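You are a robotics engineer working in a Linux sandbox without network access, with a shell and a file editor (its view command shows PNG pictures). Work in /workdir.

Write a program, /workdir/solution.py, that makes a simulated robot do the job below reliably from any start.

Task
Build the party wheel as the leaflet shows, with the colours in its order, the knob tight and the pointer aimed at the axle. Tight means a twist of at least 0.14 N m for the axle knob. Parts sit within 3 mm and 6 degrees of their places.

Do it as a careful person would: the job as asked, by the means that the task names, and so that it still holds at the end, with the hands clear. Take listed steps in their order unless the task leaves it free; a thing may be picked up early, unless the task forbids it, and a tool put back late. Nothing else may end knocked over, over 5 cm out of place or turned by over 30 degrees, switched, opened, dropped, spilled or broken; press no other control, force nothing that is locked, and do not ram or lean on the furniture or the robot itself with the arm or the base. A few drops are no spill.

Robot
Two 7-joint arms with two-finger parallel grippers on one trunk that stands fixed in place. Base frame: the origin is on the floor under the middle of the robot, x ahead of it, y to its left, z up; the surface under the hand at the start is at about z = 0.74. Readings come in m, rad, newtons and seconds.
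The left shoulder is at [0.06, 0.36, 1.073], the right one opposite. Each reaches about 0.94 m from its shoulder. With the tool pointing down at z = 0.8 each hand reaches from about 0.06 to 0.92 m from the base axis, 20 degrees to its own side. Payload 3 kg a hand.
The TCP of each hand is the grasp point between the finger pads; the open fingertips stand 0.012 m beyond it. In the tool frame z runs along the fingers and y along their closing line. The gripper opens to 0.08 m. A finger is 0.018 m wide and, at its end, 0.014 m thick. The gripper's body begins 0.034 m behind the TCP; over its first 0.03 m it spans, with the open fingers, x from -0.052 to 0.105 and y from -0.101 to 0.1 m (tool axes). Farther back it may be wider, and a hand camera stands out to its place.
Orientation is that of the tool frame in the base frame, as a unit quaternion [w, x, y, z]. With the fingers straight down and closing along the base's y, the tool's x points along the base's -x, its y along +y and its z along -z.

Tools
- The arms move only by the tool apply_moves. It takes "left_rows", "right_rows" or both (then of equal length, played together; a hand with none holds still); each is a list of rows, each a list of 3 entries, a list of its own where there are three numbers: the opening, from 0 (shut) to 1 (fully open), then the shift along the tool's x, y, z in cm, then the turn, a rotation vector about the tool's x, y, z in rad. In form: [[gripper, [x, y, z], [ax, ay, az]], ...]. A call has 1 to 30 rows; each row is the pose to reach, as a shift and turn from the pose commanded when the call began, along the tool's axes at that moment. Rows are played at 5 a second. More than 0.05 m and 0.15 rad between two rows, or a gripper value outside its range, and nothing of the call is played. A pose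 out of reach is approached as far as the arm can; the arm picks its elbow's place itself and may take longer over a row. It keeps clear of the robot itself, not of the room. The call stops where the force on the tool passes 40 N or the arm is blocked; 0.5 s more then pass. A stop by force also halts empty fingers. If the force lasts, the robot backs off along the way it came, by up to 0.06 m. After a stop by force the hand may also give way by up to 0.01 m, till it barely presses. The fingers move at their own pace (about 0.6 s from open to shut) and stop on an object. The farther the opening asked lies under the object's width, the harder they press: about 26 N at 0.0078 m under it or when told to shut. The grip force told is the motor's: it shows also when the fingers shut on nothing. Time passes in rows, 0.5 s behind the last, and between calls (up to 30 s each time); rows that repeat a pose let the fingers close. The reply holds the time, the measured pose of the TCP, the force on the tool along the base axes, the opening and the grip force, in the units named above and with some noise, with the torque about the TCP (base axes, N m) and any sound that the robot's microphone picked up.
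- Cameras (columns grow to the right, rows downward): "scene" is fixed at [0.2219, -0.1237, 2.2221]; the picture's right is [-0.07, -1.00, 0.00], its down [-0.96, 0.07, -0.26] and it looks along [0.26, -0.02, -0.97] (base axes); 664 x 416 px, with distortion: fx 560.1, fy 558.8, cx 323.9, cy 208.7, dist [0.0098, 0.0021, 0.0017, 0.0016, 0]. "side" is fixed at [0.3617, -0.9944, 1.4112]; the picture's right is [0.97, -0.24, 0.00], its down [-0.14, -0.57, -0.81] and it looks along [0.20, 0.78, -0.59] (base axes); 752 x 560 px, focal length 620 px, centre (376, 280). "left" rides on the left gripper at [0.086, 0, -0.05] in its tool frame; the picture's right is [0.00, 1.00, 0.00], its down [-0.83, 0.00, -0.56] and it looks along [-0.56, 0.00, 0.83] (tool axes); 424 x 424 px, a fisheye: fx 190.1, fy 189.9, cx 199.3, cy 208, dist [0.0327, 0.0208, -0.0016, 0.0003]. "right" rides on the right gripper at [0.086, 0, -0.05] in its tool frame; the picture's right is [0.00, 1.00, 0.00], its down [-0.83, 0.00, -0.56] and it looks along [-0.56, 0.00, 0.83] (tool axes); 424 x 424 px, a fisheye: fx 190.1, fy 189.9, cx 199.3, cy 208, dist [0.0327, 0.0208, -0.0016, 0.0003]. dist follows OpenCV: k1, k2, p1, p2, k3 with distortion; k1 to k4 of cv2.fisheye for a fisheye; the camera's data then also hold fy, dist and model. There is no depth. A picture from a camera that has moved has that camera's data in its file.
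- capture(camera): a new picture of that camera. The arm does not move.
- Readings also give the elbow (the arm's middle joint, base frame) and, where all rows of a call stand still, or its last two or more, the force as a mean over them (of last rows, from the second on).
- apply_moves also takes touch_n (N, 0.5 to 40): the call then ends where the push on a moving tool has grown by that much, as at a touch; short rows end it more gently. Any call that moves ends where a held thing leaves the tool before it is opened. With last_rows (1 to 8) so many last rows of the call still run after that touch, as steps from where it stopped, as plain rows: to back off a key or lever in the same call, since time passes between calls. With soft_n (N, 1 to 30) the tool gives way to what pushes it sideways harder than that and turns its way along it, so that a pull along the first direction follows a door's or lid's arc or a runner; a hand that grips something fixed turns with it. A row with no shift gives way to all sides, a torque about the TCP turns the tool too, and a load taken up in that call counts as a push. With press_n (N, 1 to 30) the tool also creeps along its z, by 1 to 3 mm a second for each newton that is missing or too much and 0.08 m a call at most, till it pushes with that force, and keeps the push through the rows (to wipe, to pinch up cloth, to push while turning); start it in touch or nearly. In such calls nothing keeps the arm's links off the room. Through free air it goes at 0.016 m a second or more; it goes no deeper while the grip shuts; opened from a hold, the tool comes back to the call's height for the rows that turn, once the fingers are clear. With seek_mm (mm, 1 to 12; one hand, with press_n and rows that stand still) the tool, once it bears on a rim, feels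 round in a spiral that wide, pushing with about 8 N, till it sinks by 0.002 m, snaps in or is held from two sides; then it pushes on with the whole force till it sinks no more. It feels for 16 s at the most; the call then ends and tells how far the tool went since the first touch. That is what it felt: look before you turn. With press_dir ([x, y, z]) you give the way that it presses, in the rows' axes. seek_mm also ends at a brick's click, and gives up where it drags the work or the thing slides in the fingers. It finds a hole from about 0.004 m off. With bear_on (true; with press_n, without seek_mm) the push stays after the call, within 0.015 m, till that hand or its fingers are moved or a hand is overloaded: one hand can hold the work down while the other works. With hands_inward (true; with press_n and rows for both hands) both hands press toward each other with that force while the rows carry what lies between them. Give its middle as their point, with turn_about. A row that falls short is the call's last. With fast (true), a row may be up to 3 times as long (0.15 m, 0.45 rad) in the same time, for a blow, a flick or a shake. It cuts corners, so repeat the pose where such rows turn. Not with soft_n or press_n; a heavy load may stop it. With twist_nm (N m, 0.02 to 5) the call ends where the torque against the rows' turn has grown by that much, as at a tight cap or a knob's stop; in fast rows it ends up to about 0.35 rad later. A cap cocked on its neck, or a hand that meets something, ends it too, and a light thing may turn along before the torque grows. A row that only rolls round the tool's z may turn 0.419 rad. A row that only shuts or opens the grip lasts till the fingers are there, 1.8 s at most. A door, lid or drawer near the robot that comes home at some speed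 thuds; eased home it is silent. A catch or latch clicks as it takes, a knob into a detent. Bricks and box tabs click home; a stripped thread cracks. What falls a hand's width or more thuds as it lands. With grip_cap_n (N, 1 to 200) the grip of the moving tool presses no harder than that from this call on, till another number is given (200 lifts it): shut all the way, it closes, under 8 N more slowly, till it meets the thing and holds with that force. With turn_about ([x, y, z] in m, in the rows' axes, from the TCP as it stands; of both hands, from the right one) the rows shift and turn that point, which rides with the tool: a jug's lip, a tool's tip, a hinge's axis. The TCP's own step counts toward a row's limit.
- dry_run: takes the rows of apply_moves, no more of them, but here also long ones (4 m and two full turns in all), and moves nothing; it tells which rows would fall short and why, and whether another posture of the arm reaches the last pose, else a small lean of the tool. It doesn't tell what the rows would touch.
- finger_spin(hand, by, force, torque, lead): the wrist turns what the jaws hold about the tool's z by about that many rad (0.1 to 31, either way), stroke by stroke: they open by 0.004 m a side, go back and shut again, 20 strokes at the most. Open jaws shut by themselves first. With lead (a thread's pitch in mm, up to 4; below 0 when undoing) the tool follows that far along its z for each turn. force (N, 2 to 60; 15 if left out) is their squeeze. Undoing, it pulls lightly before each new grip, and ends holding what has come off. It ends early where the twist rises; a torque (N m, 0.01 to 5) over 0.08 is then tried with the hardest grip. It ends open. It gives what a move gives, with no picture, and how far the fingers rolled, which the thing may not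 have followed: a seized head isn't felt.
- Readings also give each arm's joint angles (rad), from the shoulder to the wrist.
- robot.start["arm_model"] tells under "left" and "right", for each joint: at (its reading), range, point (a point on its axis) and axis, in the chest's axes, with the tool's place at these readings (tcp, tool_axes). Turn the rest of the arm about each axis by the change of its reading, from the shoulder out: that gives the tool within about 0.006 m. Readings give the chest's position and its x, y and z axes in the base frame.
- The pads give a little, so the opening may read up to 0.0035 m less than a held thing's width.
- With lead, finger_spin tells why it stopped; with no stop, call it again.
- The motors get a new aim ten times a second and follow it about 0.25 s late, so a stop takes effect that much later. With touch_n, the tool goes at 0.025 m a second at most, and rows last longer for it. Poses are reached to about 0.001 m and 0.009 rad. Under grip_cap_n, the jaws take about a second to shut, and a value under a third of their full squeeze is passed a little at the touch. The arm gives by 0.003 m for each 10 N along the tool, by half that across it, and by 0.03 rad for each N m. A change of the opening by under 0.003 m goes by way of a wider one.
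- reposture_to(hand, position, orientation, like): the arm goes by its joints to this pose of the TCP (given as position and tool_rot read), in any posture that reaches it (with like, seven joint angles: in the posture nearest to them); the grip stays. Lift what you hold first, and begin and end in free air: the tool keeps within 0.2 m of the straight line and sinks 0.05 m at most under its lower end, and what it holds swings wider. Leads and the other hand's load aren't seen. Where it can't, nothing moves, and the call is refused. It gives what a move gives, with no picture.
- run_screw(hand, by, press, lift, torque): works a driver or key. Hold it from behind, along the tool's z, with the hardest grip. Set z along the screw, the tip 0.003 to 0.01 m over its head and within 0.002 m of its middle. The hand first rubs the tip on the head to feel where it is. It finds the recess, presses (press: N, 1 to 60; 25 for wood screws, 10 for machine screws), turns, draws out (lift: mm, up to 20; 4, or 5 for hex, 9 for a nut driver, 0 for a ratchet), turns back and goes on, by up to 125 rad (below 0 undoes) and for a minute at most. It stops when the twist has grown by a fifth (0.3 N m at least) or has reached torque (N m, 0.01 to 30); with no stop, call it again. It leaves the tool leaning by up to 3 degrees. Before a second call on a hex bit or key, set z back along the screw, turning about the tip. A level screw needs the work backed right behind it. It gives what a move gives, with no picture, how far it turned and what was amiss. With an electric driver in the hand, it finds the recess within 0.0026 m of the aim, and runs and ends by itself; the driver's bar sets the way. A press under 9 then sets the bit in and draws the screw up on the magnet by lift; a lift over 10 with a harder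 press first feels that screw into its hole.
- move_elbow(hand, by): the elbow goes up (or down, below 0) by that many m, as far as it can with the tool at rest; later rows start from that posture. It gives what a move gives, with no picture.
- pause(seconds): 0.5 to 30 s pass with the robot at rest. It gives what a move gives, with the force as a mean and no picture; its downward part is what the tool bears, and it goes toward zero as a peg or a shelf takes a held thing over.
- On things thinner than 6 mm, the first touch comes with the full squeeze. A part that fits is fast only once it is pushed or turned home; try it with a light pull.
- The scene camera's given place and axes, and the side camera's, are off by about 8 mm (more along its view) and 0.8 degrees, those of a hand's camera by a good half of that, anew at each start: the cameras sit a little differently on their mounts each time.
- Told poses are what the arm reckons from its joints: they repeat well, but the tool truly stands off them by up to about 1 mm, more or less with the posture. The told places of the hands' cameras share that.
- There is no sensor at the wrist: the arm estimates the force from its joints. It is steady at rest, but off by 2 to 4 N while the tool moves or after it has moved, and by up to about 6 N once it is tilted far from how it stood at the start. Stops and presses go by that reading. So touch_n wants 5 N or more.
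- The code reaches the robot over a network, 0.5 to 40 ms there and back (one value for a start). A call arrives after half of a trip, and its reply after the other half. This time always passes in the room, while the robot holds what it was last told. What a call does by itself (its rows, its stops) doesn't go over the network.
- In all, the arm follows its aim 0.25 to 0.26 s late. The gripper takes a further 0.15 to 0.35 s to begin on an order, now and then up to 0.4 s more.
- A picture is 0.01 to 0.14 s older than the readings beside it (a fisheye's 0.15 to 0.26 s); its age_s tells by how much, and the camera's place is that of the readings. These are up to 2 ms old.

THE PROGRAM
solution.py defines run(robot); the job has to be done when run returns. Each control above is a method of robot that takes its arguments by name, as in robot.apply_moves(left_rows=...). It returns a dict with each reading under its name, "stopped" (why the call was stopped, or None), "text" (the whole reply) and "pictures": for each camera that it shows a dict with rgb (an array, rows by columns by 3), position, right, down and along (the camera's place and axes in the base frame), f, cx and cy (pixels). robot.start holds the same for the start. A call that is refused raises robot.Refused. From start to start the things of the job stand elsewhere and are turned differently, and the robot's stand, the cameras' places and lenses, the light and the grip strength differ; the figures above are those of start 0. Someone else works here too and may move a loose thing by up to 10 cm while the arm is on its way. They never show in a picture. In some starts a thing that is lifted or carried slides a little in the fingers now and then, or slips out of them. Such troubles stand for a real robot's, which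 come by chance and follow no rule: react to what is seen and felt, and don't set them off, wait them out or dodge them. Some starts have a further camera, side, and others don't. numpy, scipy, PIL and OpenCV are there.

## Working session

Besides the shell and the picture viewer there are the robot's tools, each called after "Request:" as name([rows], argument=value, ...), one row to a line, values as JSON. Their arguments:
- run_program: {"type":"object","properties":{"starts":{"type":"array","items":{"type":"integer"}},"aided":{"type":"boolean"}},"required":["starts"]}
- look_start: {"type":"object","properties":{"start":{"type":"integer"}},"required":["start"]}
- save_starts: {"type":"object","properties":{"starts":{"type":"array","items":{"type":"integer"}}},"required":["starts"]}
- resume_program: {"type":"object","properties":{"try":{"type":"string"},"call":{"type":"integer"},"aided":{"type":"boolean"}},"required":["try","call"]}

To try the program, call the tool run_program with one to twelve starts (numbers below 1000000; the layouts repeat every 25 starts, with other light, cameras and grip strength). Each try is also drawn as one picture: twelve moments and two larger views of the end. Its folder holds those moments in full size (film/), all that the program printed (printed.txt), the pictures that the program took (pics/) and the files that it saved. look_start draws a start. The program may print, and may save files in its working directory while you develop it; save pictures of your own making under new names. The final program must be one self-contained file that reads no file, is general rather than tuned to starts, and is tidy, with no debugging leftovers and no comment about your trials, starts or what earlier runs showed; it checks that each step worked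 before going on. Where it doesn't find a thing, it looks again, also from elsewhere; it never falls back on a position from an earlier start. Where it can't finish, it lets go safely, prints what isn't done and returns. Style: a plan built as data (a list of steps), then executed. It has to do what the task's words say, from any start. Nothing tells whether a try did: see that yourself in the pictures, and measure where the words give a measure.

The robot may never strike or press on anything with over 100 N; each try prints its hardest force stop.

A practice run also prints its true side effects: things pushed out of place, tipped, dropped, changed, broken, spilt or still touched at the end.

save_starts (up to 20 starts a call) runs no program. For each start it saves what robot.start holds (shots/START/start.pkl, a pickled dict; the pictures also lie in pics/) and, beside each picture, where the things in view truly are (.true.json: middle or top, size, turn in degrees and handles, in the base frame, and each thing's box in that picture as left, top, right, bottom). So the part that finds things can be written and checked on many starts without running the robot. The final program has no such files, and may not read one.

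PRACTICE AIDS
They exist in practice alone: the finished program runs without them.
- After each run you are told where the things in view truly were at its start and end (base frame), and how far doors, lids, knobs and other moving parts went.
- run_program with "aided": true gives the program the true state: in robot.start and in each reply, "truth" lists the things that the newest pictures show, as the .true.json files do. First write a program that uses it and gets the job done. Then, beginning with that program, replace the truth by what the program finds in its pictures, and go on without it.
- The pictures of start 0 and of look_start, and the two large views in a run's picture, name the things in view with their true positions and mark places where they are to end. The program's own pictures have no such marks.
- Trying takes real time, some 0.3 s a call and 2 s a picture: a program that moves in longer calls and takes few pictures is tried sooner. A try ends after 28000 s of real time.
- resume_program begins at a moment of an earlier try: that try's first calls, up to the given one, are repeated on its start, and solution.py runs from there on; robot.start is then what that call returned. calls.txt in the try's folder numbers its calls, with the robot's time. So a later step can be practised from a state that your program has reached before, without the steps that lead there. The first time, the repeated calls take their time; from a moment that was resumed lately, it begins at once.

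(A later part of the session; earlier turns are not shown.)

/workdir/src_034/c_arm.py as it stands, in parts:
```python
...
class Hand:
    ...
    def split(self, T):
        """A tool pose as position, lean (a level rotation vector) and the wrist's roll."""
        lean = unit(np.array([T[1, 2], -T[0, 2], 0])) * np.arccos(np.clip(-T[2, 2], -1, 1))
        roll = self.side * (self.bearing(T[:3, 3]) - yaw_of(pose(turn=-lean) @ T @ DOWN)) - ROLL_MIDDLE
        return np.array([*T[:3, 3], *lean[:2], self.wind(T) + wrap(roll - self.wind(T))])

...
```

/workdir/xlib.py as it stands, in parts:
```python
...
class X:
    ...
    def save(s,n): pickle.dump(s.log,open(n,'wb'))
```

View /workdir/v/a.png

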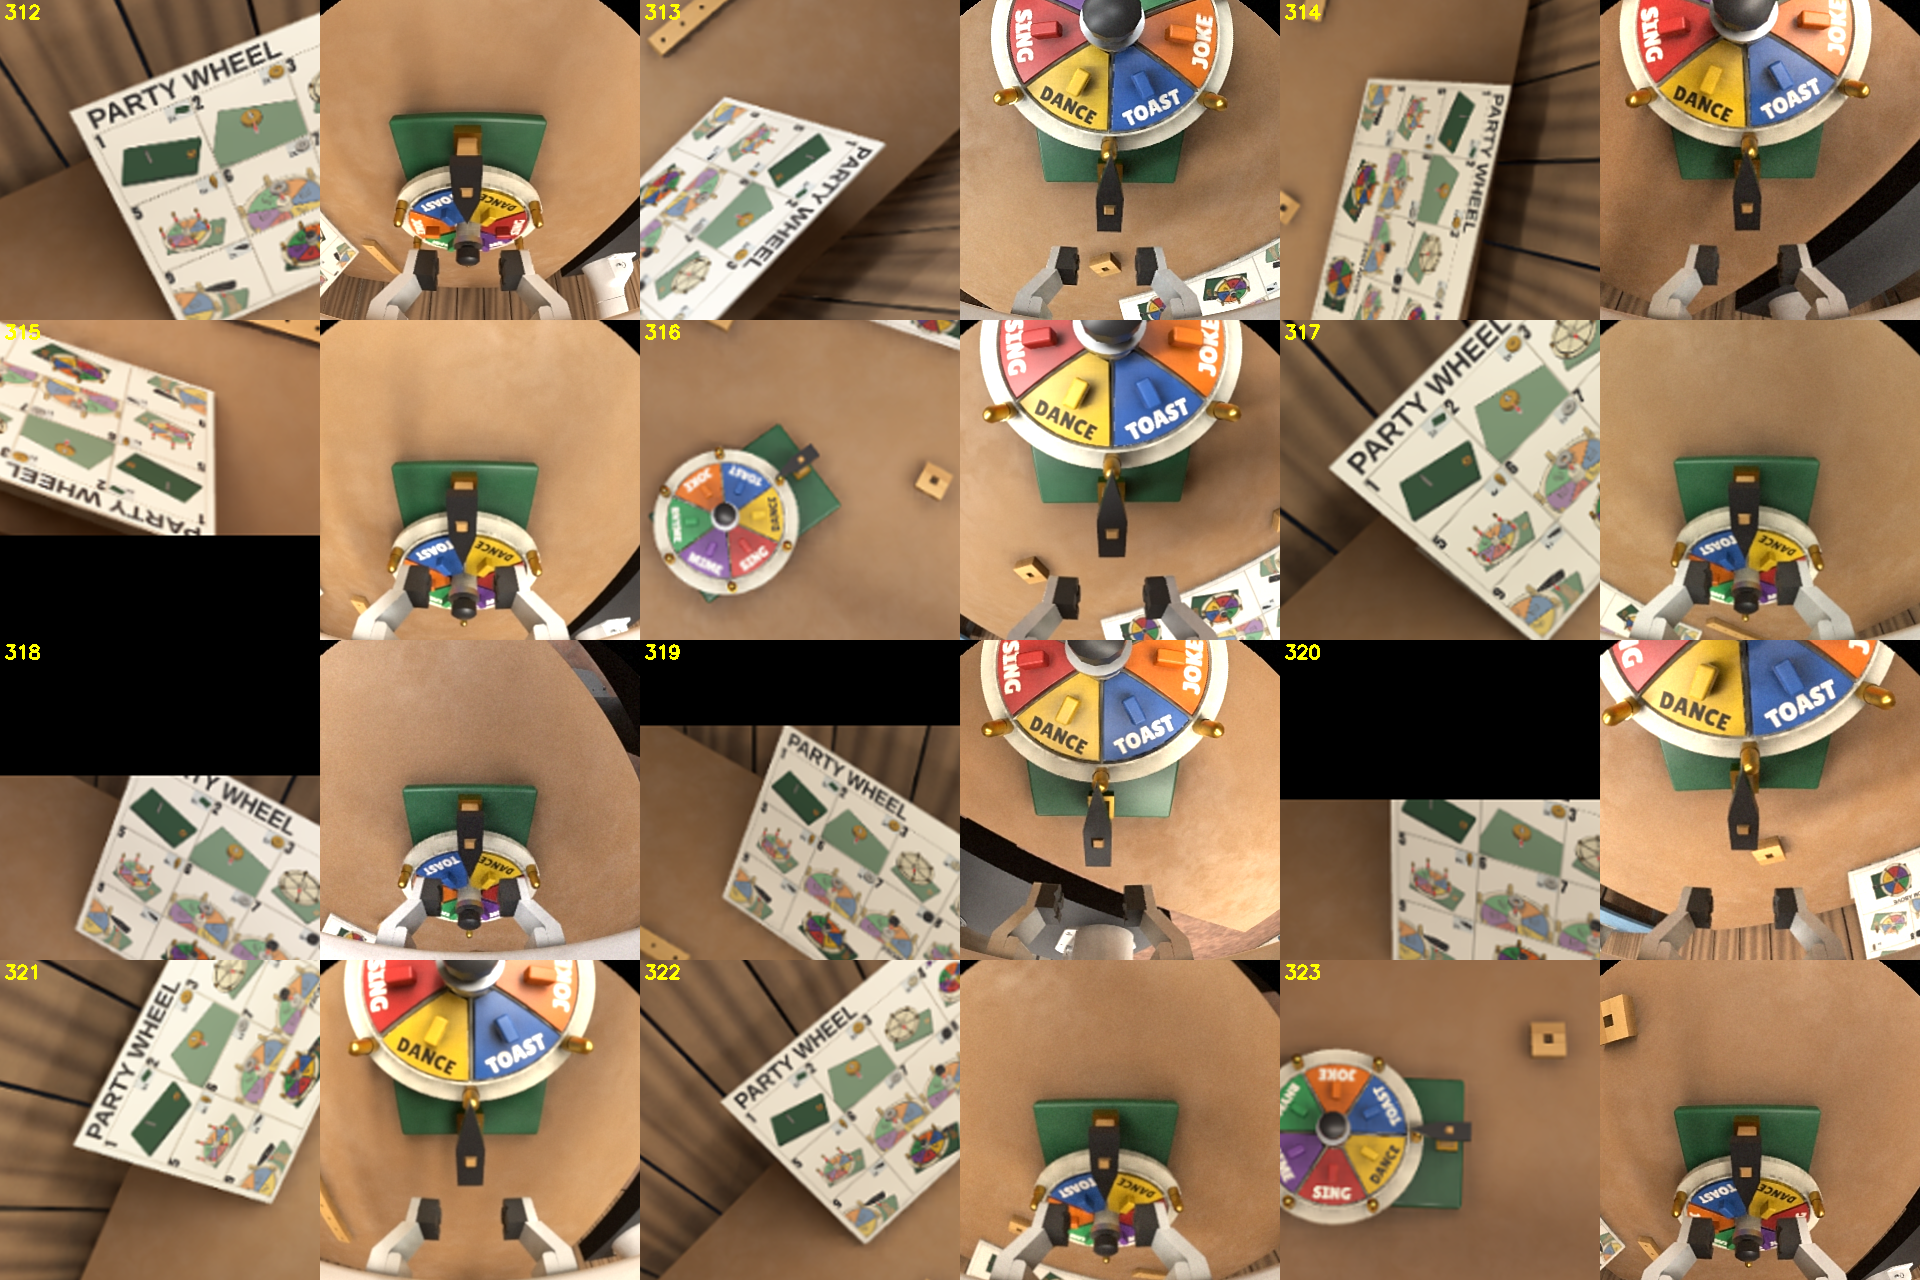

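```bash
cd /workdir && grep -h "finger_spin" runs/033_start228/detail.txt runs/033_start243/detail.txt | cut -c1-420; for s in 312 319 323; do grep -c finger_spin runs/034_start$s/calls.txt; grep -B1 finger_spin runs/034_start$s/calls.txt | tr '\n' ';'; echo; done; cmp solution.py sol_034.py
```

```text
[391 731s]      r finger_spin {'by': 25, 'lead': 1.0, 'torque': 0.22} [ 553.3 -142.7   93.5] F [1.7 0.  0.3] w 44.8 q [ 63  28 -37 128  30  34 118] fingers rolled: 19.024 | strokes: 7
[392 796s]      r finger_spin {'by': 25, 'lead': 1.0, 'torque': 0.22} [ 553.3 -143.9   92.1] F [1.7 0.7 0.7] w 44.8 q [ 61  28 -36 127  30  34 119] fingers rolled: 15.708 | strokes: 6
[393 822s]      r finger_spin {'by': 25, 'lead': 1.0, 'torque': 0.22} [ 553.5 -143.9   91.3] F [ 2.4  1.1 -0.2] w 44.8 q [ 43  23 -19 129  15  31  60] fingers rolled: 2.356 | strokes: 3 | stopped: the twist at the wrist rose to the torque asked for
[394 834s]      r finger_spin {'by': 25, 'lead': 1.0, 'torque': 0.22} [ 553.6 -144.    91.4] F [ 1.6  1.1 -0.5] w 44.8 q [ 43  23 -19 129  15  31  62] fingers rolled: 0.035 | strokes: 2 | stopped: the twist at the wrist rose to the torque asked for
[338 656s]      r finger_spin {'by': 25, 'lead': 1.0, 'torque': 0.22} [ 510.4 -215.6   93.3] F [ 0.3 -2.1 -0.3] w 44.7 q [ 25  14  -6 142   4  25  96] fingers rolled: 18.326 | strokes: 7
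[339 721s]      r finger_spin {'by': 25, 'lead': 1.0, 'torque': 0.22} [ 510.3 -215.8   89.5] F [ 1.1 -1.1  1.6] w 44.7 q [ 59  19 -38 141  29  27 119] fingers rolled: 16.406 | strokes: 6
[340 755s]      r finger_spin {'by': 25, 'lead': 1.0, 'torque': 0.22} [ 509.8 -214.2   89.8] F [ 1.1 -0.1  0.5] w 45.0 q [ 39  16 -19 142  15  24  58] fingers rolled: 2.374 | strokes: 4 | stopped: the twist at the wrist rose to the torque asked for
[341 768s]      r finger_spin {'by': 25, 'lead': 1.0, 'torque': 0.22} [ 507.6 -215.3   89.6] F [ 1.4 -0.7 -0.3] w 45.2 q [ 41  16 -21 142  16  24  70] fingers rolled: 0.035 | strokes: 2 | stopped: the twist at the wrist rose to the torque asked for
4
342 559.7 s apply_moves;343 625.0 s finger_spin;344 688.9 s finger_spin;345 723.1 s finger_spin;346 735.6 s finger_spin;
4
370 604.0 s apply_moves;371 672.0 s finger_spin;372 737.7 s finger_spin;373 764.4 s finger_spin;374 777.1 s finger_spin;
4
460 853.6 s apply_moves;461 921.0 s finger_spin;462 985.7 s finger_spin;463 1022.1 s finger_spin;464 1034.9 s finger_spin;
```

Request:
run_program(starts=[324,325,326,327,328,329,330,331,332,333,334,335], aided=false)

```text
start 324: the program ran to its end; ended at 1420 s after 676 calls; force stops 1, the hardest at 40 N; side effects: none; picture: runs/035_start324/film.png
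truly, at the start (base frame, m): wheel plinth middle [0.465, -0.097, 0.78], turned 102.0 degrees; bearing ring middle [0.922, 0.181, 0.745], turned 126.0 degrees; wheel disc middle [0.548, 0.176, 0.758], turned -176.0 degrees; red wedge middle [0.942, -0.352, 0.751], turned 176.0 degrees; wheel peg middle [0.625, 0.413, 0.756], turned -16.0 degrees; yellow wedge middle [0.643, -0.065, 0.751], turned -100.0 degrees; wheel peg middle [0.674, 0.336, 0.756], turned 176.0 degrees; blue wedge middle [0.675, -0.349, 0.751], turned -67.0 degrees; wheel peg middle [0.711, -0.119, 0.756], turned -120.0 degrees; orange wedge middle [0.568, -0.409, 0.751], turned -104.0 degrees; wheel peg middle [0.743, -0.094, 0.756], turned -20.0 degrees; green wedge middle [0.883, -0.494, 0.751], turned -53.0 degrees; wheel peg middle [0.744, 0.042, 0.756], turned -63.0 degrees; purple wedge middle [0.59, -0.658, 0.751], turned 101.0 degrees; wheel peg middle [0.684, -0.168, 0.756], turned -109.0 degrees; hub washer middle [0.607, -0.182, 0.744], turned 15.0 degrees
truly, at the end (base frame, m): wheel plinth middle [0.458, -0.095, 0.78], turned 101.0 degrees; bearing ring middle [0.463, -0.125, 0.763], turned -112.0 degrees; wheel disc middle [0.463, -0.125, 0.786], turned 165.0 degrees; red wedge middle [0.511, -0.113, 0.788], turned 105.0 degrees; wheel peg middle [0.398, -0.19, 0.793], turned -76.0 degrees; yellow wedge middle [0.476, -0.079, 0.788], turned 165.0 degrees; wheel peg middle [0.375, -0.101, 0.793], turned 89.0 degrees; blue wedge middle [0.429, -0.09, 0.788], turned -134.0 degrees; wheel peg middle [0.487, -0.214, 0.793], turned -40.0 degrees; orange wedge middle [0.416, -0.137, 0.788], turned -75.0 degrees; wheel peg middle [0.552, -0.149, 0.793], turned -94.0 degrees;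 green wedge middle [0.45, -0.172, 0.788], turned -16.0 degrees; wheel peg middle [0.528, -0.06, 0.793], turned -80.0 degrees; purple wedge middle [0.498, -0.16, 0.788], turned 44.0 degrees; wheel peg middle [0.44, -0.036, 0.793], turned -49.0 degrees; hub washer middle [0.464, -0.126, 0.808], turned 146.0 degrees
wedges into the disc: the orange wedge does not sit right
pegs into the rim: the peg slipped out of the fingers
pegs into the rim: the right arm stopped: stopped in row 3 (right hand): the held thing left the tool; the commanded pose is now the measured one
washer onto the axle: the fingers did not close on the washer as they should
washer onto the axle: the washer slipped out of the fingers
post into the socket: the post does not go in
The party wheel is built.

start 325: the program ran to its end; ended at 825 s after 399 calls; force stops 0; side effects: none; picture: runs/035_start325/film.png
truly, at the start (base frame, m): wheel plinth middle [0.504, -0.078, 0.78], turned 2.0 degrees; bearing ring middle [0.726, -0.016, 0.745], turned -25.0 degrees; wheel disc middle [0.531, 0.151, 0.758], turned 98.0 degrees; red wedge middle [0.385, -0.292, 0.751], turned -142.0 degrees; wheel peg middle [0.669, -0.046, 0.756], turned 71.0 degrees; yellow wedge middle [0.502, -0.261, 0.751], turned 13.0 degrees; wheel peg middle [0.777, 0.121, 0.746], turned 20.0 degrees; blue wedge middle [0.53, -0.361, 0.751], turned -94.0 degrees; wheel peg middle [0.818, 0.191, 0.756], turned 115.0 degrees; orange wedge middle [0.746, -0.493, 0.751], turned 80.0 degrees; wheel peg middle [0.863, 0.29, 0.756], turned 59.0 degrees; green wedge middle [0.694, -0.235, 0.751], turned 68.0 degrees; wheel peg middle [0.784, -0.065, 0.756], turned 156.0 degrees; purple wedge middle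 [0.574, -0.566, 0.751], turned -77.0 degrees; wheel peg middle [0.812, 0.241, 0.756], turned 81.0 degrees; hub washer middle [0.803, -0.074, 0.744], turned -10.0 degrees
truly, at the end (base frame, m): wheel plinth middle [0.427, -0.097, 0.78], turned 3.0 degrees; bearing ring middle [0.397, -0.099, 0.763], turned 68.0 degrees; wheel disc middle [0.396, -0.099, 0.786], turned 64.0 degrees; red wedge middle [0.399, -0.146, 0.788], turned 4.0 degrees; wheel peg middle [0.345, -0.022, 0.793], turned 75.0 degrees; yellow wedge middle [0.439, -0.12, 0.788], turned 64.0 degrees; wheel peg middle [0.447, -0.175, 0.793], turned 140.0 degrees; blue wedge middle [0.437, -0.071, 0.788], turned 124.0 degrees; wheel peg middle [0.437, -0.016, 0.793], turned 59.0 degrees; orange wedge middle [0.393, -0.049, 0.788], turned -176.0 degrees; wheel peg middle [0.355, -0.181, 0.793], turned 168.0 degrees; green wedge middle [0.352, -0.078, 0.788], turned -116.0 degrees; wheel peg middle [0.488, -0.093, 0.793], turned 129.0 degrees; purple wedge middle [0.356, -0.125, 0.788], turned -56.0 degrees; wheel peg middle [0.304, -0.105, 0.793], turned -6.0 degrees; hub washer middle [0.396, -0.098, 0.808], turned -80.0 degrees
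The party wheel is built.

start 326: the program ran to its end; ended at 800 s after 398 calls; force stops 0; side effects: none; picture: runs/035_start326/film.png
truly, at the start (base frame, m): wheel plinth middle [0.436, -0.175, 0.78], turned 146.0 degrees; bearing ring middle [0.75, -0.082, 0.745], turned 53.0 degrees; wheel disc middle [0.498, 0.118, 0.758], turned 66.0 degrees; red wedge middle [0.651, -0.4, 0.751], turned 167.0 degrees; wheel peg middle [0.839, -0.119, 0.756], turned 179.0 degrees; yellow wedge middle [0.481, -0.408, 0.751], turned -104.0 degrees; wheel peg middle [0.703, 0.236, 0.756], turned -32.0 degrees; blue wedge middle [0.711, -0.498, 0.751], turned 19.0 degrees; wheel peg middle [0.857, 0.191, 0.756], turned 114.0 degrees; orange wedge middle [0.556, -0.537, 0.751], turned 69.0 degrees; wheel peg middle [0.635, -0.188, 0.756], turned -130.0 degrees; green wedge middle [0.687, -0.603, 0.751], turned 174.0 degrees; wheel peg middle [0.738, -0.214, 0.756], turned 16.0 degrees; purple wedge middle [0.657, -0.724, 0.751], turned 115.0 degrees; wheel peg middle [0.702, 0.161, 0.756], turned 83.0 degrees; hub washer middle [0.798, -0.211, 0.744], turned 62.0 degrees
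truly, at the end (base frame, m): wheel plinth middle [0.435, -0.175, 0.78], turned 146.0 degrees; bearing ring middle [0.46, -0.193, 0.763], turned 94.0 degrees; wheel disc middle [0.46, -0.193, 0.786], turned 28.0 degrees; red wedge middle [0.486, -0.151, 0.788], turned 148.0 degrees; wheel peg middle [0.463, -0.101, 0.793], turned 103.0 degrees; yellow wedge middle [0.437, -0.15, 0.788], turned -152.0 degrees; wheel peg middle [0.457, -0.284, 0.793], turned -109.0 degrees; blue wedge middle [0.412, -0.191, 0.788], turned -92.0 degrees; wheel peg middle [0.538, -0.241, 0.793], turned 127.0 degrees; orange wedge middle [0.434, -0.234, 0.788], turned -32.0 degrees; wheel peg middle [0.379, -0.236, 0.793], turned -86.0 degrees; green wedge middle [0.482, -0.235, 0.788], turned 28.0 degrees; wheel peg middle [0.541, -0.15, 0.793], turned 29.0 degrees; purple wedge middle [0.509, -0.194, 0.788], turned 88.0 degrees; wheel peg middle [0.382, -0.144, 0.793], turned 52.0 degrees; hub washer middle [0.46, -0.193, 0.808], turned 89.0 degrees
The party wheel is built.

start 327: the program ran to its end; ended at 876 s after 478 calls; force stops 0; side effects: none; picture: runs/035_start327/film.png
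truly, at the start (base frame, m): wheel plinth middle [0.577, 0.048, 0.78], turned -67.0 degrees; bearing ring middle [0.785, 0.211, 0.745], turned -133.0 degrees; wheel disc middle [0.564, 0.411, 0.758], turned -108.0 degrees; red wedge middle [0.38, -0.07, 0.751], turned -110.0 degrees; wheel peg middle [0.664, 0.212, 0.756], turned 159.0 degrees; yellow wedge middle [0.45, -0.182, 0.751], turned -46.0 degrees; wheel peg middle [0.732, 0.324, 0.756], turned -32.0 degrees; blue wedge middle [0.725, -0.22, 0.751], turned -10.0 degrees; wheel peg middle [0.424, 0.162, 0.756], turned -163.0 degrees; orange wedge middle [0.474, -0.413, 0.751], turned 20.0 degrees; wheel peg middle [0.868, 0.352, 0.756], turned -33.0 degrees; green wedge middle [0.634, -0.317, 0.751], turned 9.0 degrees; wheel peg middle [0.732, 0.156, 0.756], turned 136.0 degrees; purple wedge middle [0.607, -0.19, 0.751], turned -1.0 degrees; wheel peg middle [0.856, 0.424, 0.756], turned -118.0 degrees; hub washer middle [0.795, 0.119, 0.744], turned 136.0 degrees
truly, at the end (base frame, m): wheel plinth middle [0.576, 0.049, 0.78], turned -67.0 degrees; bearing ring middle [0.564, 0.077, 0.763], turned 146.0 degrees; wheel disc middle [0.564, 0.077, 0.786], turned -121.0 degrees; red wedge middle [0.522, 0.054, 0.788], turned -61.0 degrees; wheel peg middle [0.609, -0.003, 0.793], turned -155.0 degrees; yellow wedge middle [0.563, 0.03, 0.788], turned -1.0 degrees; wheel peg middle [0.518, -0.002, 0.793], turned -107.0 degrees; blue wedge middle [0.605, 0.053, 0.788], turned 59.0 degrees; wheel peg middle [0.519, 0.158, 0.793], turned -165.0 degrees; orange wedge middle [0.607, 0.102, 0.788], turned 119.0 degrees; wheel peg middle [0.656, 0.076, 0.793], turned 56.0 degrees; green wedge middle [0.564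, 0.127, 0.788], turned 179.0 degrees; wheel peg middle [0.611, 0.157, 0.793], turned 76.0 degrees; purple wedge middle [0.523, 0.102, 0.788], turned -121.0 degrees; wheel peg middle [0.472, 0.078, 0.793], turned -88.0 degrees; hub washer middle [0.564, 0.077, 0.808], turned 105.0 degrees
pointer onto the post: the pointer does not go in
The party wheel is built.

start 328: the program ran to its end; ended at 963 s after 452 calls; force stops 0; side effects: none; picture: runs/035_start328/film.png
truly, at the start (base frame, m): wheel plinth middle [0.56, -0.113, 0.78], turned 78.0 degrees; bearing ring middle [0.917, 0.169, 0.745], turned -170.0 degrees; wheel disc middle [0.572, 0.151, 0.758], turned 1.0 degrees; red wedge middle [0.598, -0.319, 0.751], turned 140.0 degrees; wheel peg middle [0.684, 0.284, 0.756], turned -39.0 degrees; yellow wedge middle [0.485, -0.482, 0.751], turned -117.0 degrees; wheel peg middle [0.519, 0.312, 0.756], turned -61.0 degrees; blue wedge middle [0.704, -0.518, 0.751], turned -83.0 degrees; wheel peg middle [0.704, -0.036, 0.756], turned 83.0 degrees; orange wedge middle [0.38, -0.209, 0.751], turned 90.0 degrees; wheel peg middle [0.682, 0.011, 0.756], turned -44.0 degrees; green wedge middle [0.865, -0.52, 0.751], turned 144.0 degrees; wheel peg middle [0.712, 0.023, 0.756], turned -83.0 degrees; purple wedge middle [0.675, -0.661, 0.751], turned -156.0 degrees; wheel peg middle [0.702, 0.12, 0.756], turned 86.0 degrees; hub washer middle [0.806, -0.119, 0.744], turned 87.0 degrees
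truly, at the end (base frame, m): wheel plinth middle [0.56, -0.114, 0.78], turned 78.0 degrees; wheel disc middle [0.553, -0.144, 0.786], turned -43.0 degrees; red wedge middle [0.6, -0.154, 0.788], turned 78.0 degrees; wheel peg middle [0.486, -0.081, 0.793], turned -82.0 degrees; yellow wedge middle [0.586, -0.108, 0.788], turned 138.0 degrees; wheel peg middle [0.465, -0.171, 0.793], turned -134.0 degrees; blue wedge middle [0.539, -0.098, 0.788], turned -163.0 degrees; wheel peg middle [0.533, -0.234, 0.793], turned 87.0 degrees; orange wedge middle [0.506, -0.132, 0.788], turned -103.0 degrees; wheel peg middle [0.574, -0.054, 0.793], turned -11.0 degrees; green wedge middle [0.521, -0.179, 0.788], turned -43.0 degrees; wheel peg middle [0.641, -0.117, 0.793], turned -97.0 degrees; purple wedge middle [0.567, -0.189, 0.788], turned 17.0 degrees; wheel peg middle [0.62, -0.206, 0.793], turned -47.0 degrees; hub washer middle [0.553, -0.144, 0.808], turned 150.0 degrees; pointer post middle [0.58, -0.019, 0.793], turned -102.0 degrees
pegs into the rim: no hand can bring the peg to its place
The party wheel is built.

start 329: the program ran to its end; ended at 839 s after 422 calls; force stops 0; side effects: none; picture: runs/035_start329/film.png
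truly, at the start (base frame, m): wheel plinth middle [0.511, -0.116, 0.78], turned 63.0 degrees; bearing ring middle [0.671, -0.265, 0.745], turned 18.0 degrees; wheel disc middle [0.495, 0.201, 0.758], turned -74.0 degrees; red wedge middle [0.682, -0.382, 0.751], turned 57.0 degrees; wheel peg middle [0.89, 0.284, 0.756], turned 154.0 degrees; yellow wedge middle [0.581, -0.318, 0.751], turned -100.0 degrees; wheel peg middle [0.709, 0.096, 0.756], turned -179.0 degrees; blue wedge middle [0.821, -0.429, 0.751], turned 63.0 degrees; wheel peg middle [0.661, -0.026, 0.756], turned -62.0 degrees; orange wedge middle [0.446, -0.434, 0.751], turned 15.0 degrees; wheel peg middle [0.844, 0.294, 0.756], turned 65.0 degrees; green wedge middle [0.687, -0.634, 0.751], turned -100.0 degrees; wheel peg middle [0.479, 0.046, 0.756], turned 99.0 degrees; purple wedge middle [0.565, -0.447, 0.751], turned -178.0 degrees; wheel peg middle [0.778, 0.021, 0.756], turned 126.0 degrees; hub washer middle [0.687, -0.139, 0.744], turned -137.0 degrees
truly, at the end (base frame, m): wheel plinth middle [0.51, -0.116, 0.78], turned 63.0 degrees; bearing ring middle [0.495, -0.143, 0.763], turned 65.0 degrees; wheel disc middle [0.496, -0.143, 0.786], turned -120.0 degrees; red wedge middle [0.537, -0.167, 0.788], turned 60.0 degrees; wheel peg middle [0.542, -0.222, 0.793], turned 169.0 degrees; yellow wedge middle [0.538, -0.119, 0.788], turned 120.0 degrees; wheel peg middle [0.449, -0.063, 0.793], turned 151.0 degrees; blue wedge middle [0.495, -0.093, 0.788], turned -180.0 degrees; wheel peg middle [0.449, -0.223, 0.793], turned -62.0 degrees; orange wedge middle [0.454, -0.119, 0.788], turned -120.0 degrees; wheel peg middle [0.587, -0.142, 0.793], turned 79.0 degrees; green wedge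 middle [0.454, -0.167, 0.788], turned -59.0 degrees; wheel peg middle [0.541, -0.064, 0.793], turned 71.0 degrees; purple wedge middle [0.496, -0.191, 0.788], turned 0.0 degrees; wheel peg middle [0.403, -0.143, 0.793], turned -133.0 degrees; hub washer middle [0.496, -0.143, 0.808], turned -98.0 degrees
disc onto the axle: the left arm stopped: stopped in row 4 (left hand): the held thing left the tool; the commanded pose is now the measured one
disc onto the axle: the disc slipped out of the fingers
wedges into the disc: the right arm stopped: stopped in row 14 (right hand): the held thing left the tool; the commanded pose is now the measured one
wedges into the disc: the orange wedge slipped out of the fingers
wedges into the disc: the right arm stopped: stopped in row 17 (right hand): the held thing left the tool; the commanded pose is now the measured one
wedges into the disc: the purple wedge slipped out of the fingers
The party wheel is built.

start 330: the program ran to its end; ended at 800 s after 388 calls; force stops 0; side effects: none; picture: runs/035_start330/film.png
truly, at the start (base frame, m): wheel plinth middle [0.617, -0.06, 0.78], turned -1.0 degrees; bearing ring middle [0.901, 0.224, 0.745], turned 8.0 degrees; wheel disc middle [0.516, 0.305, 0.758], turned 48.0 degrees; red wedge middle [0.673, -0.26, 0.751], turned -97.0 degrees; wheel peg middle [0.768, 0.066, 0.756], turned 12.0 degrees; yellow wedge middle [0.781, -0.305, 0.751], turned 83.0 degrees; wheel peg middle [0.734, 0.048, 0.756], turned 58.0 degrees; blue wedge middle [0.68, -0.363, 0.751], turned -146.0 degrees; wheel peg middle [0.639, 0.121, 0.756], turned -43.0 degrees; orange wedge middle [0.716, -0.528, 0.751], turned 126.0 degrees; wheel peg middle [0.869, 0.345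, 0.756], turned -106.0 degrees; green wedge middle [0.448, -0.403, 0.751], turned -82.0 degrees; wheel peg middle [0.702, 0.215, 0.756], turned 175.0 degrees; purple wedge middle [0.452, -0.26, 0.751], turned -28.0 degrees; wheel peg middle [0.73, 0.447, 0.756], turned 158.0 degrees; hub washer middle [0.796, 0.006, 0.744], turned 147.0 degrees
truly, at the end (base frame, m): wheel plinth middle [0.616, -0.06, 0.78], turned -1.0 degrees; bearing ring middle [0.585, -0.06, 0.763], turned 83.0 degrees; wheel disc middle [0.585, -0.06, 0.786], turned 0.0 degrees; red wedge middle [0.585, -0.108, 0.788], turned 0.0 degrees; wheel peg middle [0.677, -0.061, 0.793], turned 26.0 degrees; yellow wedge middle [0.627, -0.085, 0.788], turned 60.0 degrees; wheel peg middle [0.539, 0.02, 0.793], turned 58.0 degrees; blue wedge middle [0.628, -0.036, 0.788], turned 120.0 degrees; wheel peg middle [0.632, 0.019, 0.793], turned -61.0 degrees; orange wedge middle [0.585, -0.011, 0.788], turned -180.0 degrees; wheel peg middle [0.539, -0.139, 0.793], turned -31.0 degrees; green wedge middle [0.544, -0.036, 0.788], turned -120.0 degrees; wheel peg middle [0.493, -0.059, 0.793], turned 174.0 degrees; purple wedge middle [0.542, -0.084, 0.788], turned -60.0 degrees; wheel peg middle [0.631, -0.14, 0.793], turned 97.0 degrees; hub washer middle [0.585, -0.06, 0.808], turned -108.0 degrees
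The party wheel is built.

start 331: the program ran to its end; ended at 788 s after 382 calls; force stops 0; side effects: none; picture: runs/035_start331/film.png
truly, at the start (base frame, m): wheel plinth middle [0.431, -0.148, 0.78], turned -17.0 degrees; bearing ring middle [0.565, -0.333, 0.745], turned -114.0 degrees; wheel disc middle [0.472, 0.207, 0.758], turned 117.0 degrees; red wedge middle [0.568, -0.669, 0.751], turned 3.0 degrees; wheel peg middle [0.729, 0.067, 0.756], turned -26.0 degrees; yellow wedge middle [0.471, -0.378, 0.751], turned 96.0 degrees; wheel peg middle [0.624, 0.047, 0.756], turned -25.0 degrees; blue wedge middle [0.574, -0.544, 0.751], turned 126.0 degrees; wheel peg middle [0.88, 0.184, 0.756], turned 140.0 degrees; orange wedge middle [0.559, -0.431, 0.751], turned -90.0 degrees; wheel peg middle [0.587, -0.089, 0.756], turned -104.0 degrees; green wedge middle [0.712, -0.391, 0.751], turned 118.0 degrees; wheel peg middle [0.678, -0.229, 0.756], turned -147.0 degrees; purple wedge middle [0.796, -0.504, 0.751], turned -68.0 degrees; wheel peg middle [0.634, -0.02, 0.756], turned 45.0 degrees; hub washer middle [0.744, -0.172, 0.744], turned 146.0 degrees
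truly, at the end (base frame, m): wheel plinth middle [0.428, -0.146, 0.78], turned -18.0 degrees; bearing ring middle [0.399, -0.138, 0.763], turned -56.0 degrees; wheel disc middle [0.399, -0.137, 0.786], turned 102.0 degrees; red wedge middle [0.384, -0.183, 0.788], turned -18.0 degrees; wheel peg middle [0.311, -0.108, 0.793], turned -74.0 degrees; yellow wedge middle [0.431, -0.173, 0.788], turned 42.0 degrees; wheel peg middle [0.418, -0.227, 0.793], turned -44.0 degrees; blue wedge middle [0.446, -0.128, 0.788], turned 102.0 degrees; wheel peg middle [0.486, -0.166, 0.793], turned -120.0 degrees; orange wedge middle [0.414, -0.091, 0.788], turned 162.0 degrees; wheel peg middle [0.468, -0.076, 0.793], turned -75.0 degrees; green wedge middle [0.366, -0.101, 0.788], turned -138.0 degrees; wheel peg middle [0.33, -0.199, 0.793], turned -105.0 degrees; purple wedge middle [0.352, -0.147, 0.788], turned -78.0 degrees; wheel peg middle [0.38, -0.047, 0.793], turned 57.0 degrees; hub washer middle [0.399, -0.138, 0.808], turned 174.0 degrees
The party wheel is built.

start 332: the program ran to its end; ended at 790 s after 374 calls; force stops 0; side effects: none; picture: runs/035_start332/film.png
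truly, at the start (base frame, m): wheel plinth middle [0.563, -0.116, 0.78], turned -94.0 degrees; bearing ring middle [0.764, -0.06, 0.745], turned 133.0 degrees; wheel disc middle [0.604, 0.314, 0.758], turned -30.0 degrees; red wedge middle [0.468, -0.386, 0.751], turned 81.0 degrees; wheel peg middle [0.856, 0.318, 0.756], turned 120.0 degrees; yellow wedge middle [0.704, -0.305, 0.751], turned -103.0 degrees; wheel peg middle [0.485, 0.109, 0.756], turned 166.0 degrees; blue wedge middle [0.7, -0.462, 0.751], turned 179.0 degrees; wheel peg middle [0.579, 0.048, 0.756], turned 159.0 degrees; orange wedge middle [0.613, -0.405, 0.751], turned -93.0 degrees; wheel peg middle [0.701, 0.007, 0.756], turned 126.0 degrees; green wedge middle [0.789, -0.601, 0.751], turned 51.0 degrees; wheel peg middle [0.403, -0.099, 0.756], turned -27.0 degrees; purple wedge middle [0.594, -0.567, 0.751], turned 59.0 degrees; wheel peg middle [0.82, -0.09, 0.756], turned 25.0 degrees; hub washer middle [0.486, -0.286, 0.744], turned -50.0 degrees
truly, at the end (base frame, m): wheel plinth middle [0.562, -0.116, 0.78], turned -94.0 degrees; bearing ring middle [0.565, -0.085, 0.763], turned 114.0 degrees; wheel disc middle [0.564, -0.085, 0.786], turned -92.0 degrees; red wedge middle [0.516, -0.084, 0.788], turned -92.0 degrees; wheel peg middle [0.643, -0.134, 0.793], turned 117.0 degrees; yellow wedge middle [0.539, -0.126, 0.788], turned -32.0 degrees; wheel peg middle [0.483, -0.128, 0.793], turned 134.0 degrees; blue wedge middle [0.587, -0.127, 0.788], turned 28.0 degrees; wheel peg middle [0.568, 0.007, 0.793], turned -173.0 degrees; orange wedge middle [0.612, -0.087, 0.788], turned 88.0 degrees; wheel peg middle [0.645, -0.042, 0.793], turned 125.0 degrees; green wedge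 middle [0.59, -0.043, 0.788], turned 148.0 degrees; wheel peg middle [0.486, -0.036, 0.793], turned 46.0 degrees; purple wedge middle [0.541, -0.042, 0.788], turned -152.0 degrees; wheel peg middle [0.561, -0.177, 0.793], turned -52.0 degrees; hub washer middle [0.564, -0.086, 0.808], turned -20.0 degrees
The party wheel is built.

start 333: the program ran to its end; ended at 841 s after 399 calls; force stops 0; side effects: none; picture: runs/035_start333/film.png
truly, at the start (base frame, m): wheel plinth middle [0.553, -0.114, 0.78], turned -3.0 degrees; bearing ring middle [0.78, -0.044, 0.745], turned 119.0 degrees; wheel disc middle [0.587, 0.235, 0.758], turned 155.0 degrees; red wedge middle [0.657, -0.368, 0.751], turned 51.0 degrees; wheel peg middle [0.823, -0.15, 0.756], turned -24.0 degrees; yellow wedge middle [0.704, -0.654, 0.751], turned 164.0 degrees; wheel peg middle [0.713, 0.075, 0.756], turned 132.0 degrees; blue wedge middle [0.427, -0.553, 0.751], turned -24.0 degrees; wheel peg middle [0.749, -0.101, 0.756], turned 149.0 degrees; orange wedge middle [0.522, -0.357, 0.751], turned -162.0 degrees; wheel peg middle [0.572, -0.002, 0.756], turned -108.0 degrees; green wedge middle [0.897, -0.491, 0.751], turned 43.0 degrees; wheel peg middle [0.892, 0.126, 0.756], turned 64.0 degrees; purple wedge middle [0.537, -0.527, 0.751], turned 83.0 degrees; wheel peg middle [0.775, -0.177, 0.756], turned 39.0 degrees; hub washer middle [0.814, -0.229, 0.744], turned 31.0 degrees
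truly, at the end (base frame, m): wheel plinth middle [0.553, -0.114, 0.78], turned -3.0 degrees; bearing ring middle [0.523, -0.113, 0.763], turned 56.0 degrees; wheel disc middle [0.523, -0.113, 0.786], turned 115.0 degrees; red wedge middle [0.518, -0.16, 0.788], turned -5.0 degrees; wheel peg middle [0.614, -0.121, 0.793], turned -145.0 degrees; yellow wedge middle [0.563, -0.141, 0.788], turned 56.0 degrees; wheel peg middle [0.431, -0.104, 0.793], turned 81.0 degrees; blue wedge middle [0.567, -0.092, 0.788], turned 116.0 degrees; wheel peg middle [0.576, -0.038, 0.793], turned -171.0 degrees; orange wedge middle [0.527, -0.063, 0.788], turned 175.0 degrees; wheel peg middle [0.484, -0.029, 0.793], turned -111.0 degrees; green wedge middle [0.482, -0.084, 0.788], turned -125.0 degrees; wheel peg middle [0.47, -0.188, 0.793], turned 120.0 degrees; purple wedge middle [0.478, -0.132, 0.788], turned -65.0 degrees; wheel peg middle [0.561, -0.196, 0.793], turned 66.0 degrees; hub washer middle [0.523, -0.113, 0.808], turned 71.0 degrees
The party wheel is built.

start 334: the program ran to its end; ended at 836 s after 422 calls; force stops 0; side effects: none; picture: runs/035_start334/film.png
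truly, at the start (base frame, m): wheel plinth middle [0.522, -0.096, 0.78], turned -84.0 degrees; bearing ring middle [0.719, -0.201, 0.745], turned 14.0 degrees; wheel disc middle [0.575, 0.206, 0.758], turned -13.0 degrees; red wedge middle [0.868, -0.387, 0.751], turned -139.0 degrees; wheel peg middle [0.739, 0.35, 0.756], turned -78.0 degrees; yellow wedge middle [0.593, -0.299, 0.751], turned -78.0 degrees; wheel peg middle [0.843, 0.042, 0.756], turned -89.0 degrees; blue wedge middle [0.687, -0.357, 0.751], turned -106.0 degrees; wheel peg middle [0.823, 0.257, 0.756], turned 98.0 degrees; orange wedge middle [0.498, -0.368, 0.751], turned -104.0 degrees; wheel peg middle [0.889, 0.269, 0.756], turned 55.0 degrees; green wedge middle [0.814, -0.556, 0.751], turned -22.0 degrees; wheel peg middle [0.725, 0.004, 0.756], turned 162.0 degrees; purple wedge middle [0.402, -0.53, 0.751], turned -66.0 degrees; wheel peg middle [0.895, 0.228, 0.756], turned 150.0 degrees; hub washer middle [0.776, -0.026, 0.744], turned -10.0 degrees
truly, at the end (base frame, m): wheel plinth middle [0.523, -0.097, 0.78], turned -84.0 degrees; bearing ring middle [0.519, -0.066, 0.763], turned 34.0 degrees; wheel disc middle [0.52, -0.067, 0.786], turned -25.0 degrees; red wedge middle [0.472, -0.071, 0.788], turned -86.0 degrees; wheel peg middle [0.603, -0.106, 0.793], turned -104.0 degrees; yellow wedge middle [0.5, -0.11, 0.788], turned -25.0 degrees; wheel peg middle [0.437, -0.027, 0.793], turned -23.0 degrees; blue wedge middle [0.547, -0.106, 0.788], turned 35.0 degrees; wheel peg middle [0.595, -0.014, 0.793], turned 8.0 degrees; orange wedge middle [0.568, -0.063, 0.788], turned 94.0 degrees; wheel peg middle [0.528, -0.158, 0.793], turned 106.0 degrees; green wedge middle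 [0.541, -0.023, 0.788], turned 155.0 degrees; wheel peg middle [0.512, 0.025, 0.793], turned -178.0 degrees; purple wedge middle [0.493, -0.027, 0.788], turned -145.0 degrees; wheel peg middle [0.445, -0.119, 0.793], turned -145.0 degrees; hub washer middle [0.52, -0.067, 0.808], turned -110.0 degrees
The party wheel is built.

start 335: the program ran to its end; ended at 793 s after 388 calls; force stops 0; side effects: none; picture: runs/035_start335/film.png
truly, at the start (base frame, m): wheel plinth middle [0.484, -0.144, 0.78], turned 165.0 degrees; bearing ring middle [0.661, -0.105, 0.745], turned -73.0 degrees; wheel disc middle [0.567, 0.254, 0.758], turned -44.0 degrees; red wedge middle [0.496, -0.453, 0.751], turned -91.0 degrees; wheel peg middle [0.83, 0.212, 0.756], turned -113.0 degrees; yellow wedge middle [0.608, -0.304, 0.751], turned -11.0 degrees; wheel peg middle [0.837, 0.417, 0.756], turned 97.0 degrees; blue wedge middle [0.624, -0.402, 0.751], turned -16.0 degrees; wheel peg middle [0.799, -0.073, 0.756], turned -59.0 degrees; orange wedge middle [0.501, -0.301, 0.751], turned 9.0 degrees; wheel peg middle [0.734, -0.001, 0.756], turned -93.0 degrees; green wedge middle [0.734, -0.371, 0.751], turned -2.0 degrees; wheel peg middle [0.914, 0.206, 0.756], turned -27.0 degrees; purple wedge middle [0.832, -0.518, 0.751], turned -135.0 degrees; wheel peg middle [0.62, 0.087, 0.756], turned -17.0 degrees; hub washer middle [0.543, 0.049, 0.744], turned 48.0 degrees
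truly, at the end (base frame, m): wheel plinth middle [0.484, -0.145, 0.78], turned 164.0 degrees; bearing ring middle [0.513, -0.153, 0.763], turned -27.0 degrees; wheel disc middle [0.514, -0.153, 0.786], turned -75.0 degrees; red wedge middle [0.527, -0.106, 0.788], turned 165.0 degrees; wheel peg middle [0.579, -0.088, 0.793], turned -170.0 degrees; yellow wedge middle [0.48, -0.12, 0.788], turned -135.0 degrees; wheel peg middle [0.537, -0.242, 0.793], turned 51.0 degrees; blue wedge middle [0.467, -0.166, 0.788], turned -76.0 degrees; wheel peg middle [0.425, -0.13, 0.793], turned -135.0 degrees; orange wedge middle [0.501, -0.2, 0.788], turned -15.0 degrees; wheel peg middle [0.49, -0.065, 0.793], turned -93.0 degrees; green wedge middle [0.548, -0.188, 0.788], turned 45.0 degrees; wheel peg middle [0.602, -0.178, 0.793], turned -162.0 degrees; purple wedge middle [0.561, -0.141, 0.788], turned 105.0 degrees; wheel peg middle [0.448, -0.218, 0.793], turned -17.0 degrees; hub washer middle [0.514, -0.154, 0.808], turned 18.0 degrees
ring onto the axle: the ring slipped out of the fingers
ring onto the axle: the right arm stopped: stopped in row 2 (right hand): the held thing left the tool; the commanded pose is now the measured one
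The party wheel is built.
```

```bash
cd /workdir && cat > endsheet.py <<'E'
import sys,glob,numpy as np,cv2
from PIL import Image
run=sys.argv[1]; ims=[]
for d in sorted(glob.glob(f'runs/{run}_start*')):
    a=np.array(Image.open(sorted(glob.glob(d+'/film/*.png'))[-1]).convert('RGB'))
    hsv=cv2.cvtColor(a,cv2.COLOR_RGB2HSV); m=((hsv[...,0]>100)&(hsv[...,0]<150)&(hsv[...,1]>110)&(hsv[...,2]>70)).astype(np.float32)
    b=cv2.GaussianBlur(m,(0,0),25); y,x=np.unravel_index(b.argmax(),b.shape); r=100
    c=cv2.warpAffine(a,np.array([[1.6,0,-1.6*(x-r)],[0,1.6,-1.6*(y-r)]]),(320,320),flags=cv2.INTER_CUBIC)
    p=sorted(glob.glob(d+'/pics/*.png'),key=lambda f:int(f.split('/')[-1].split('_')[0]))[-1]
    h=np.array(Image.open(p).convert('RGB'))[20:340,50:370]
    im=np.ascontiguousarray(np.hstack([c,np.clip(h*1.2,0,255).astype(np.uint8)])); cv2.putText(im,d[-3:],(4,18),0,0.6,(255,255,0),2); ims.append(im)
while len(ims)%3: ims.append(0*ims[0])
Image.fromarray(np.vstack([np.hstack(ims[i:i+3]) for i in range(0,len(ims),3)])).save(sys.argv[2])
E
python endsheet.py 035 v/a.png; python endsheet.py 034 v/b.png; for d in runs/035_start*; do echo $d $(grep -c finger_spin $d/calls.txt); done
```

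```text
runs/035_start324 4
runs/035_start325 4
runs/035_start326 4
runs/035_start327 4
runs/035_start328 4
runs/035_start329 4
runs/035_start330 4
runs/035_start331 4
runs/035_start332 4
runs/035_start333 4
runs/035_start334 4
runs/035_start335 4
```

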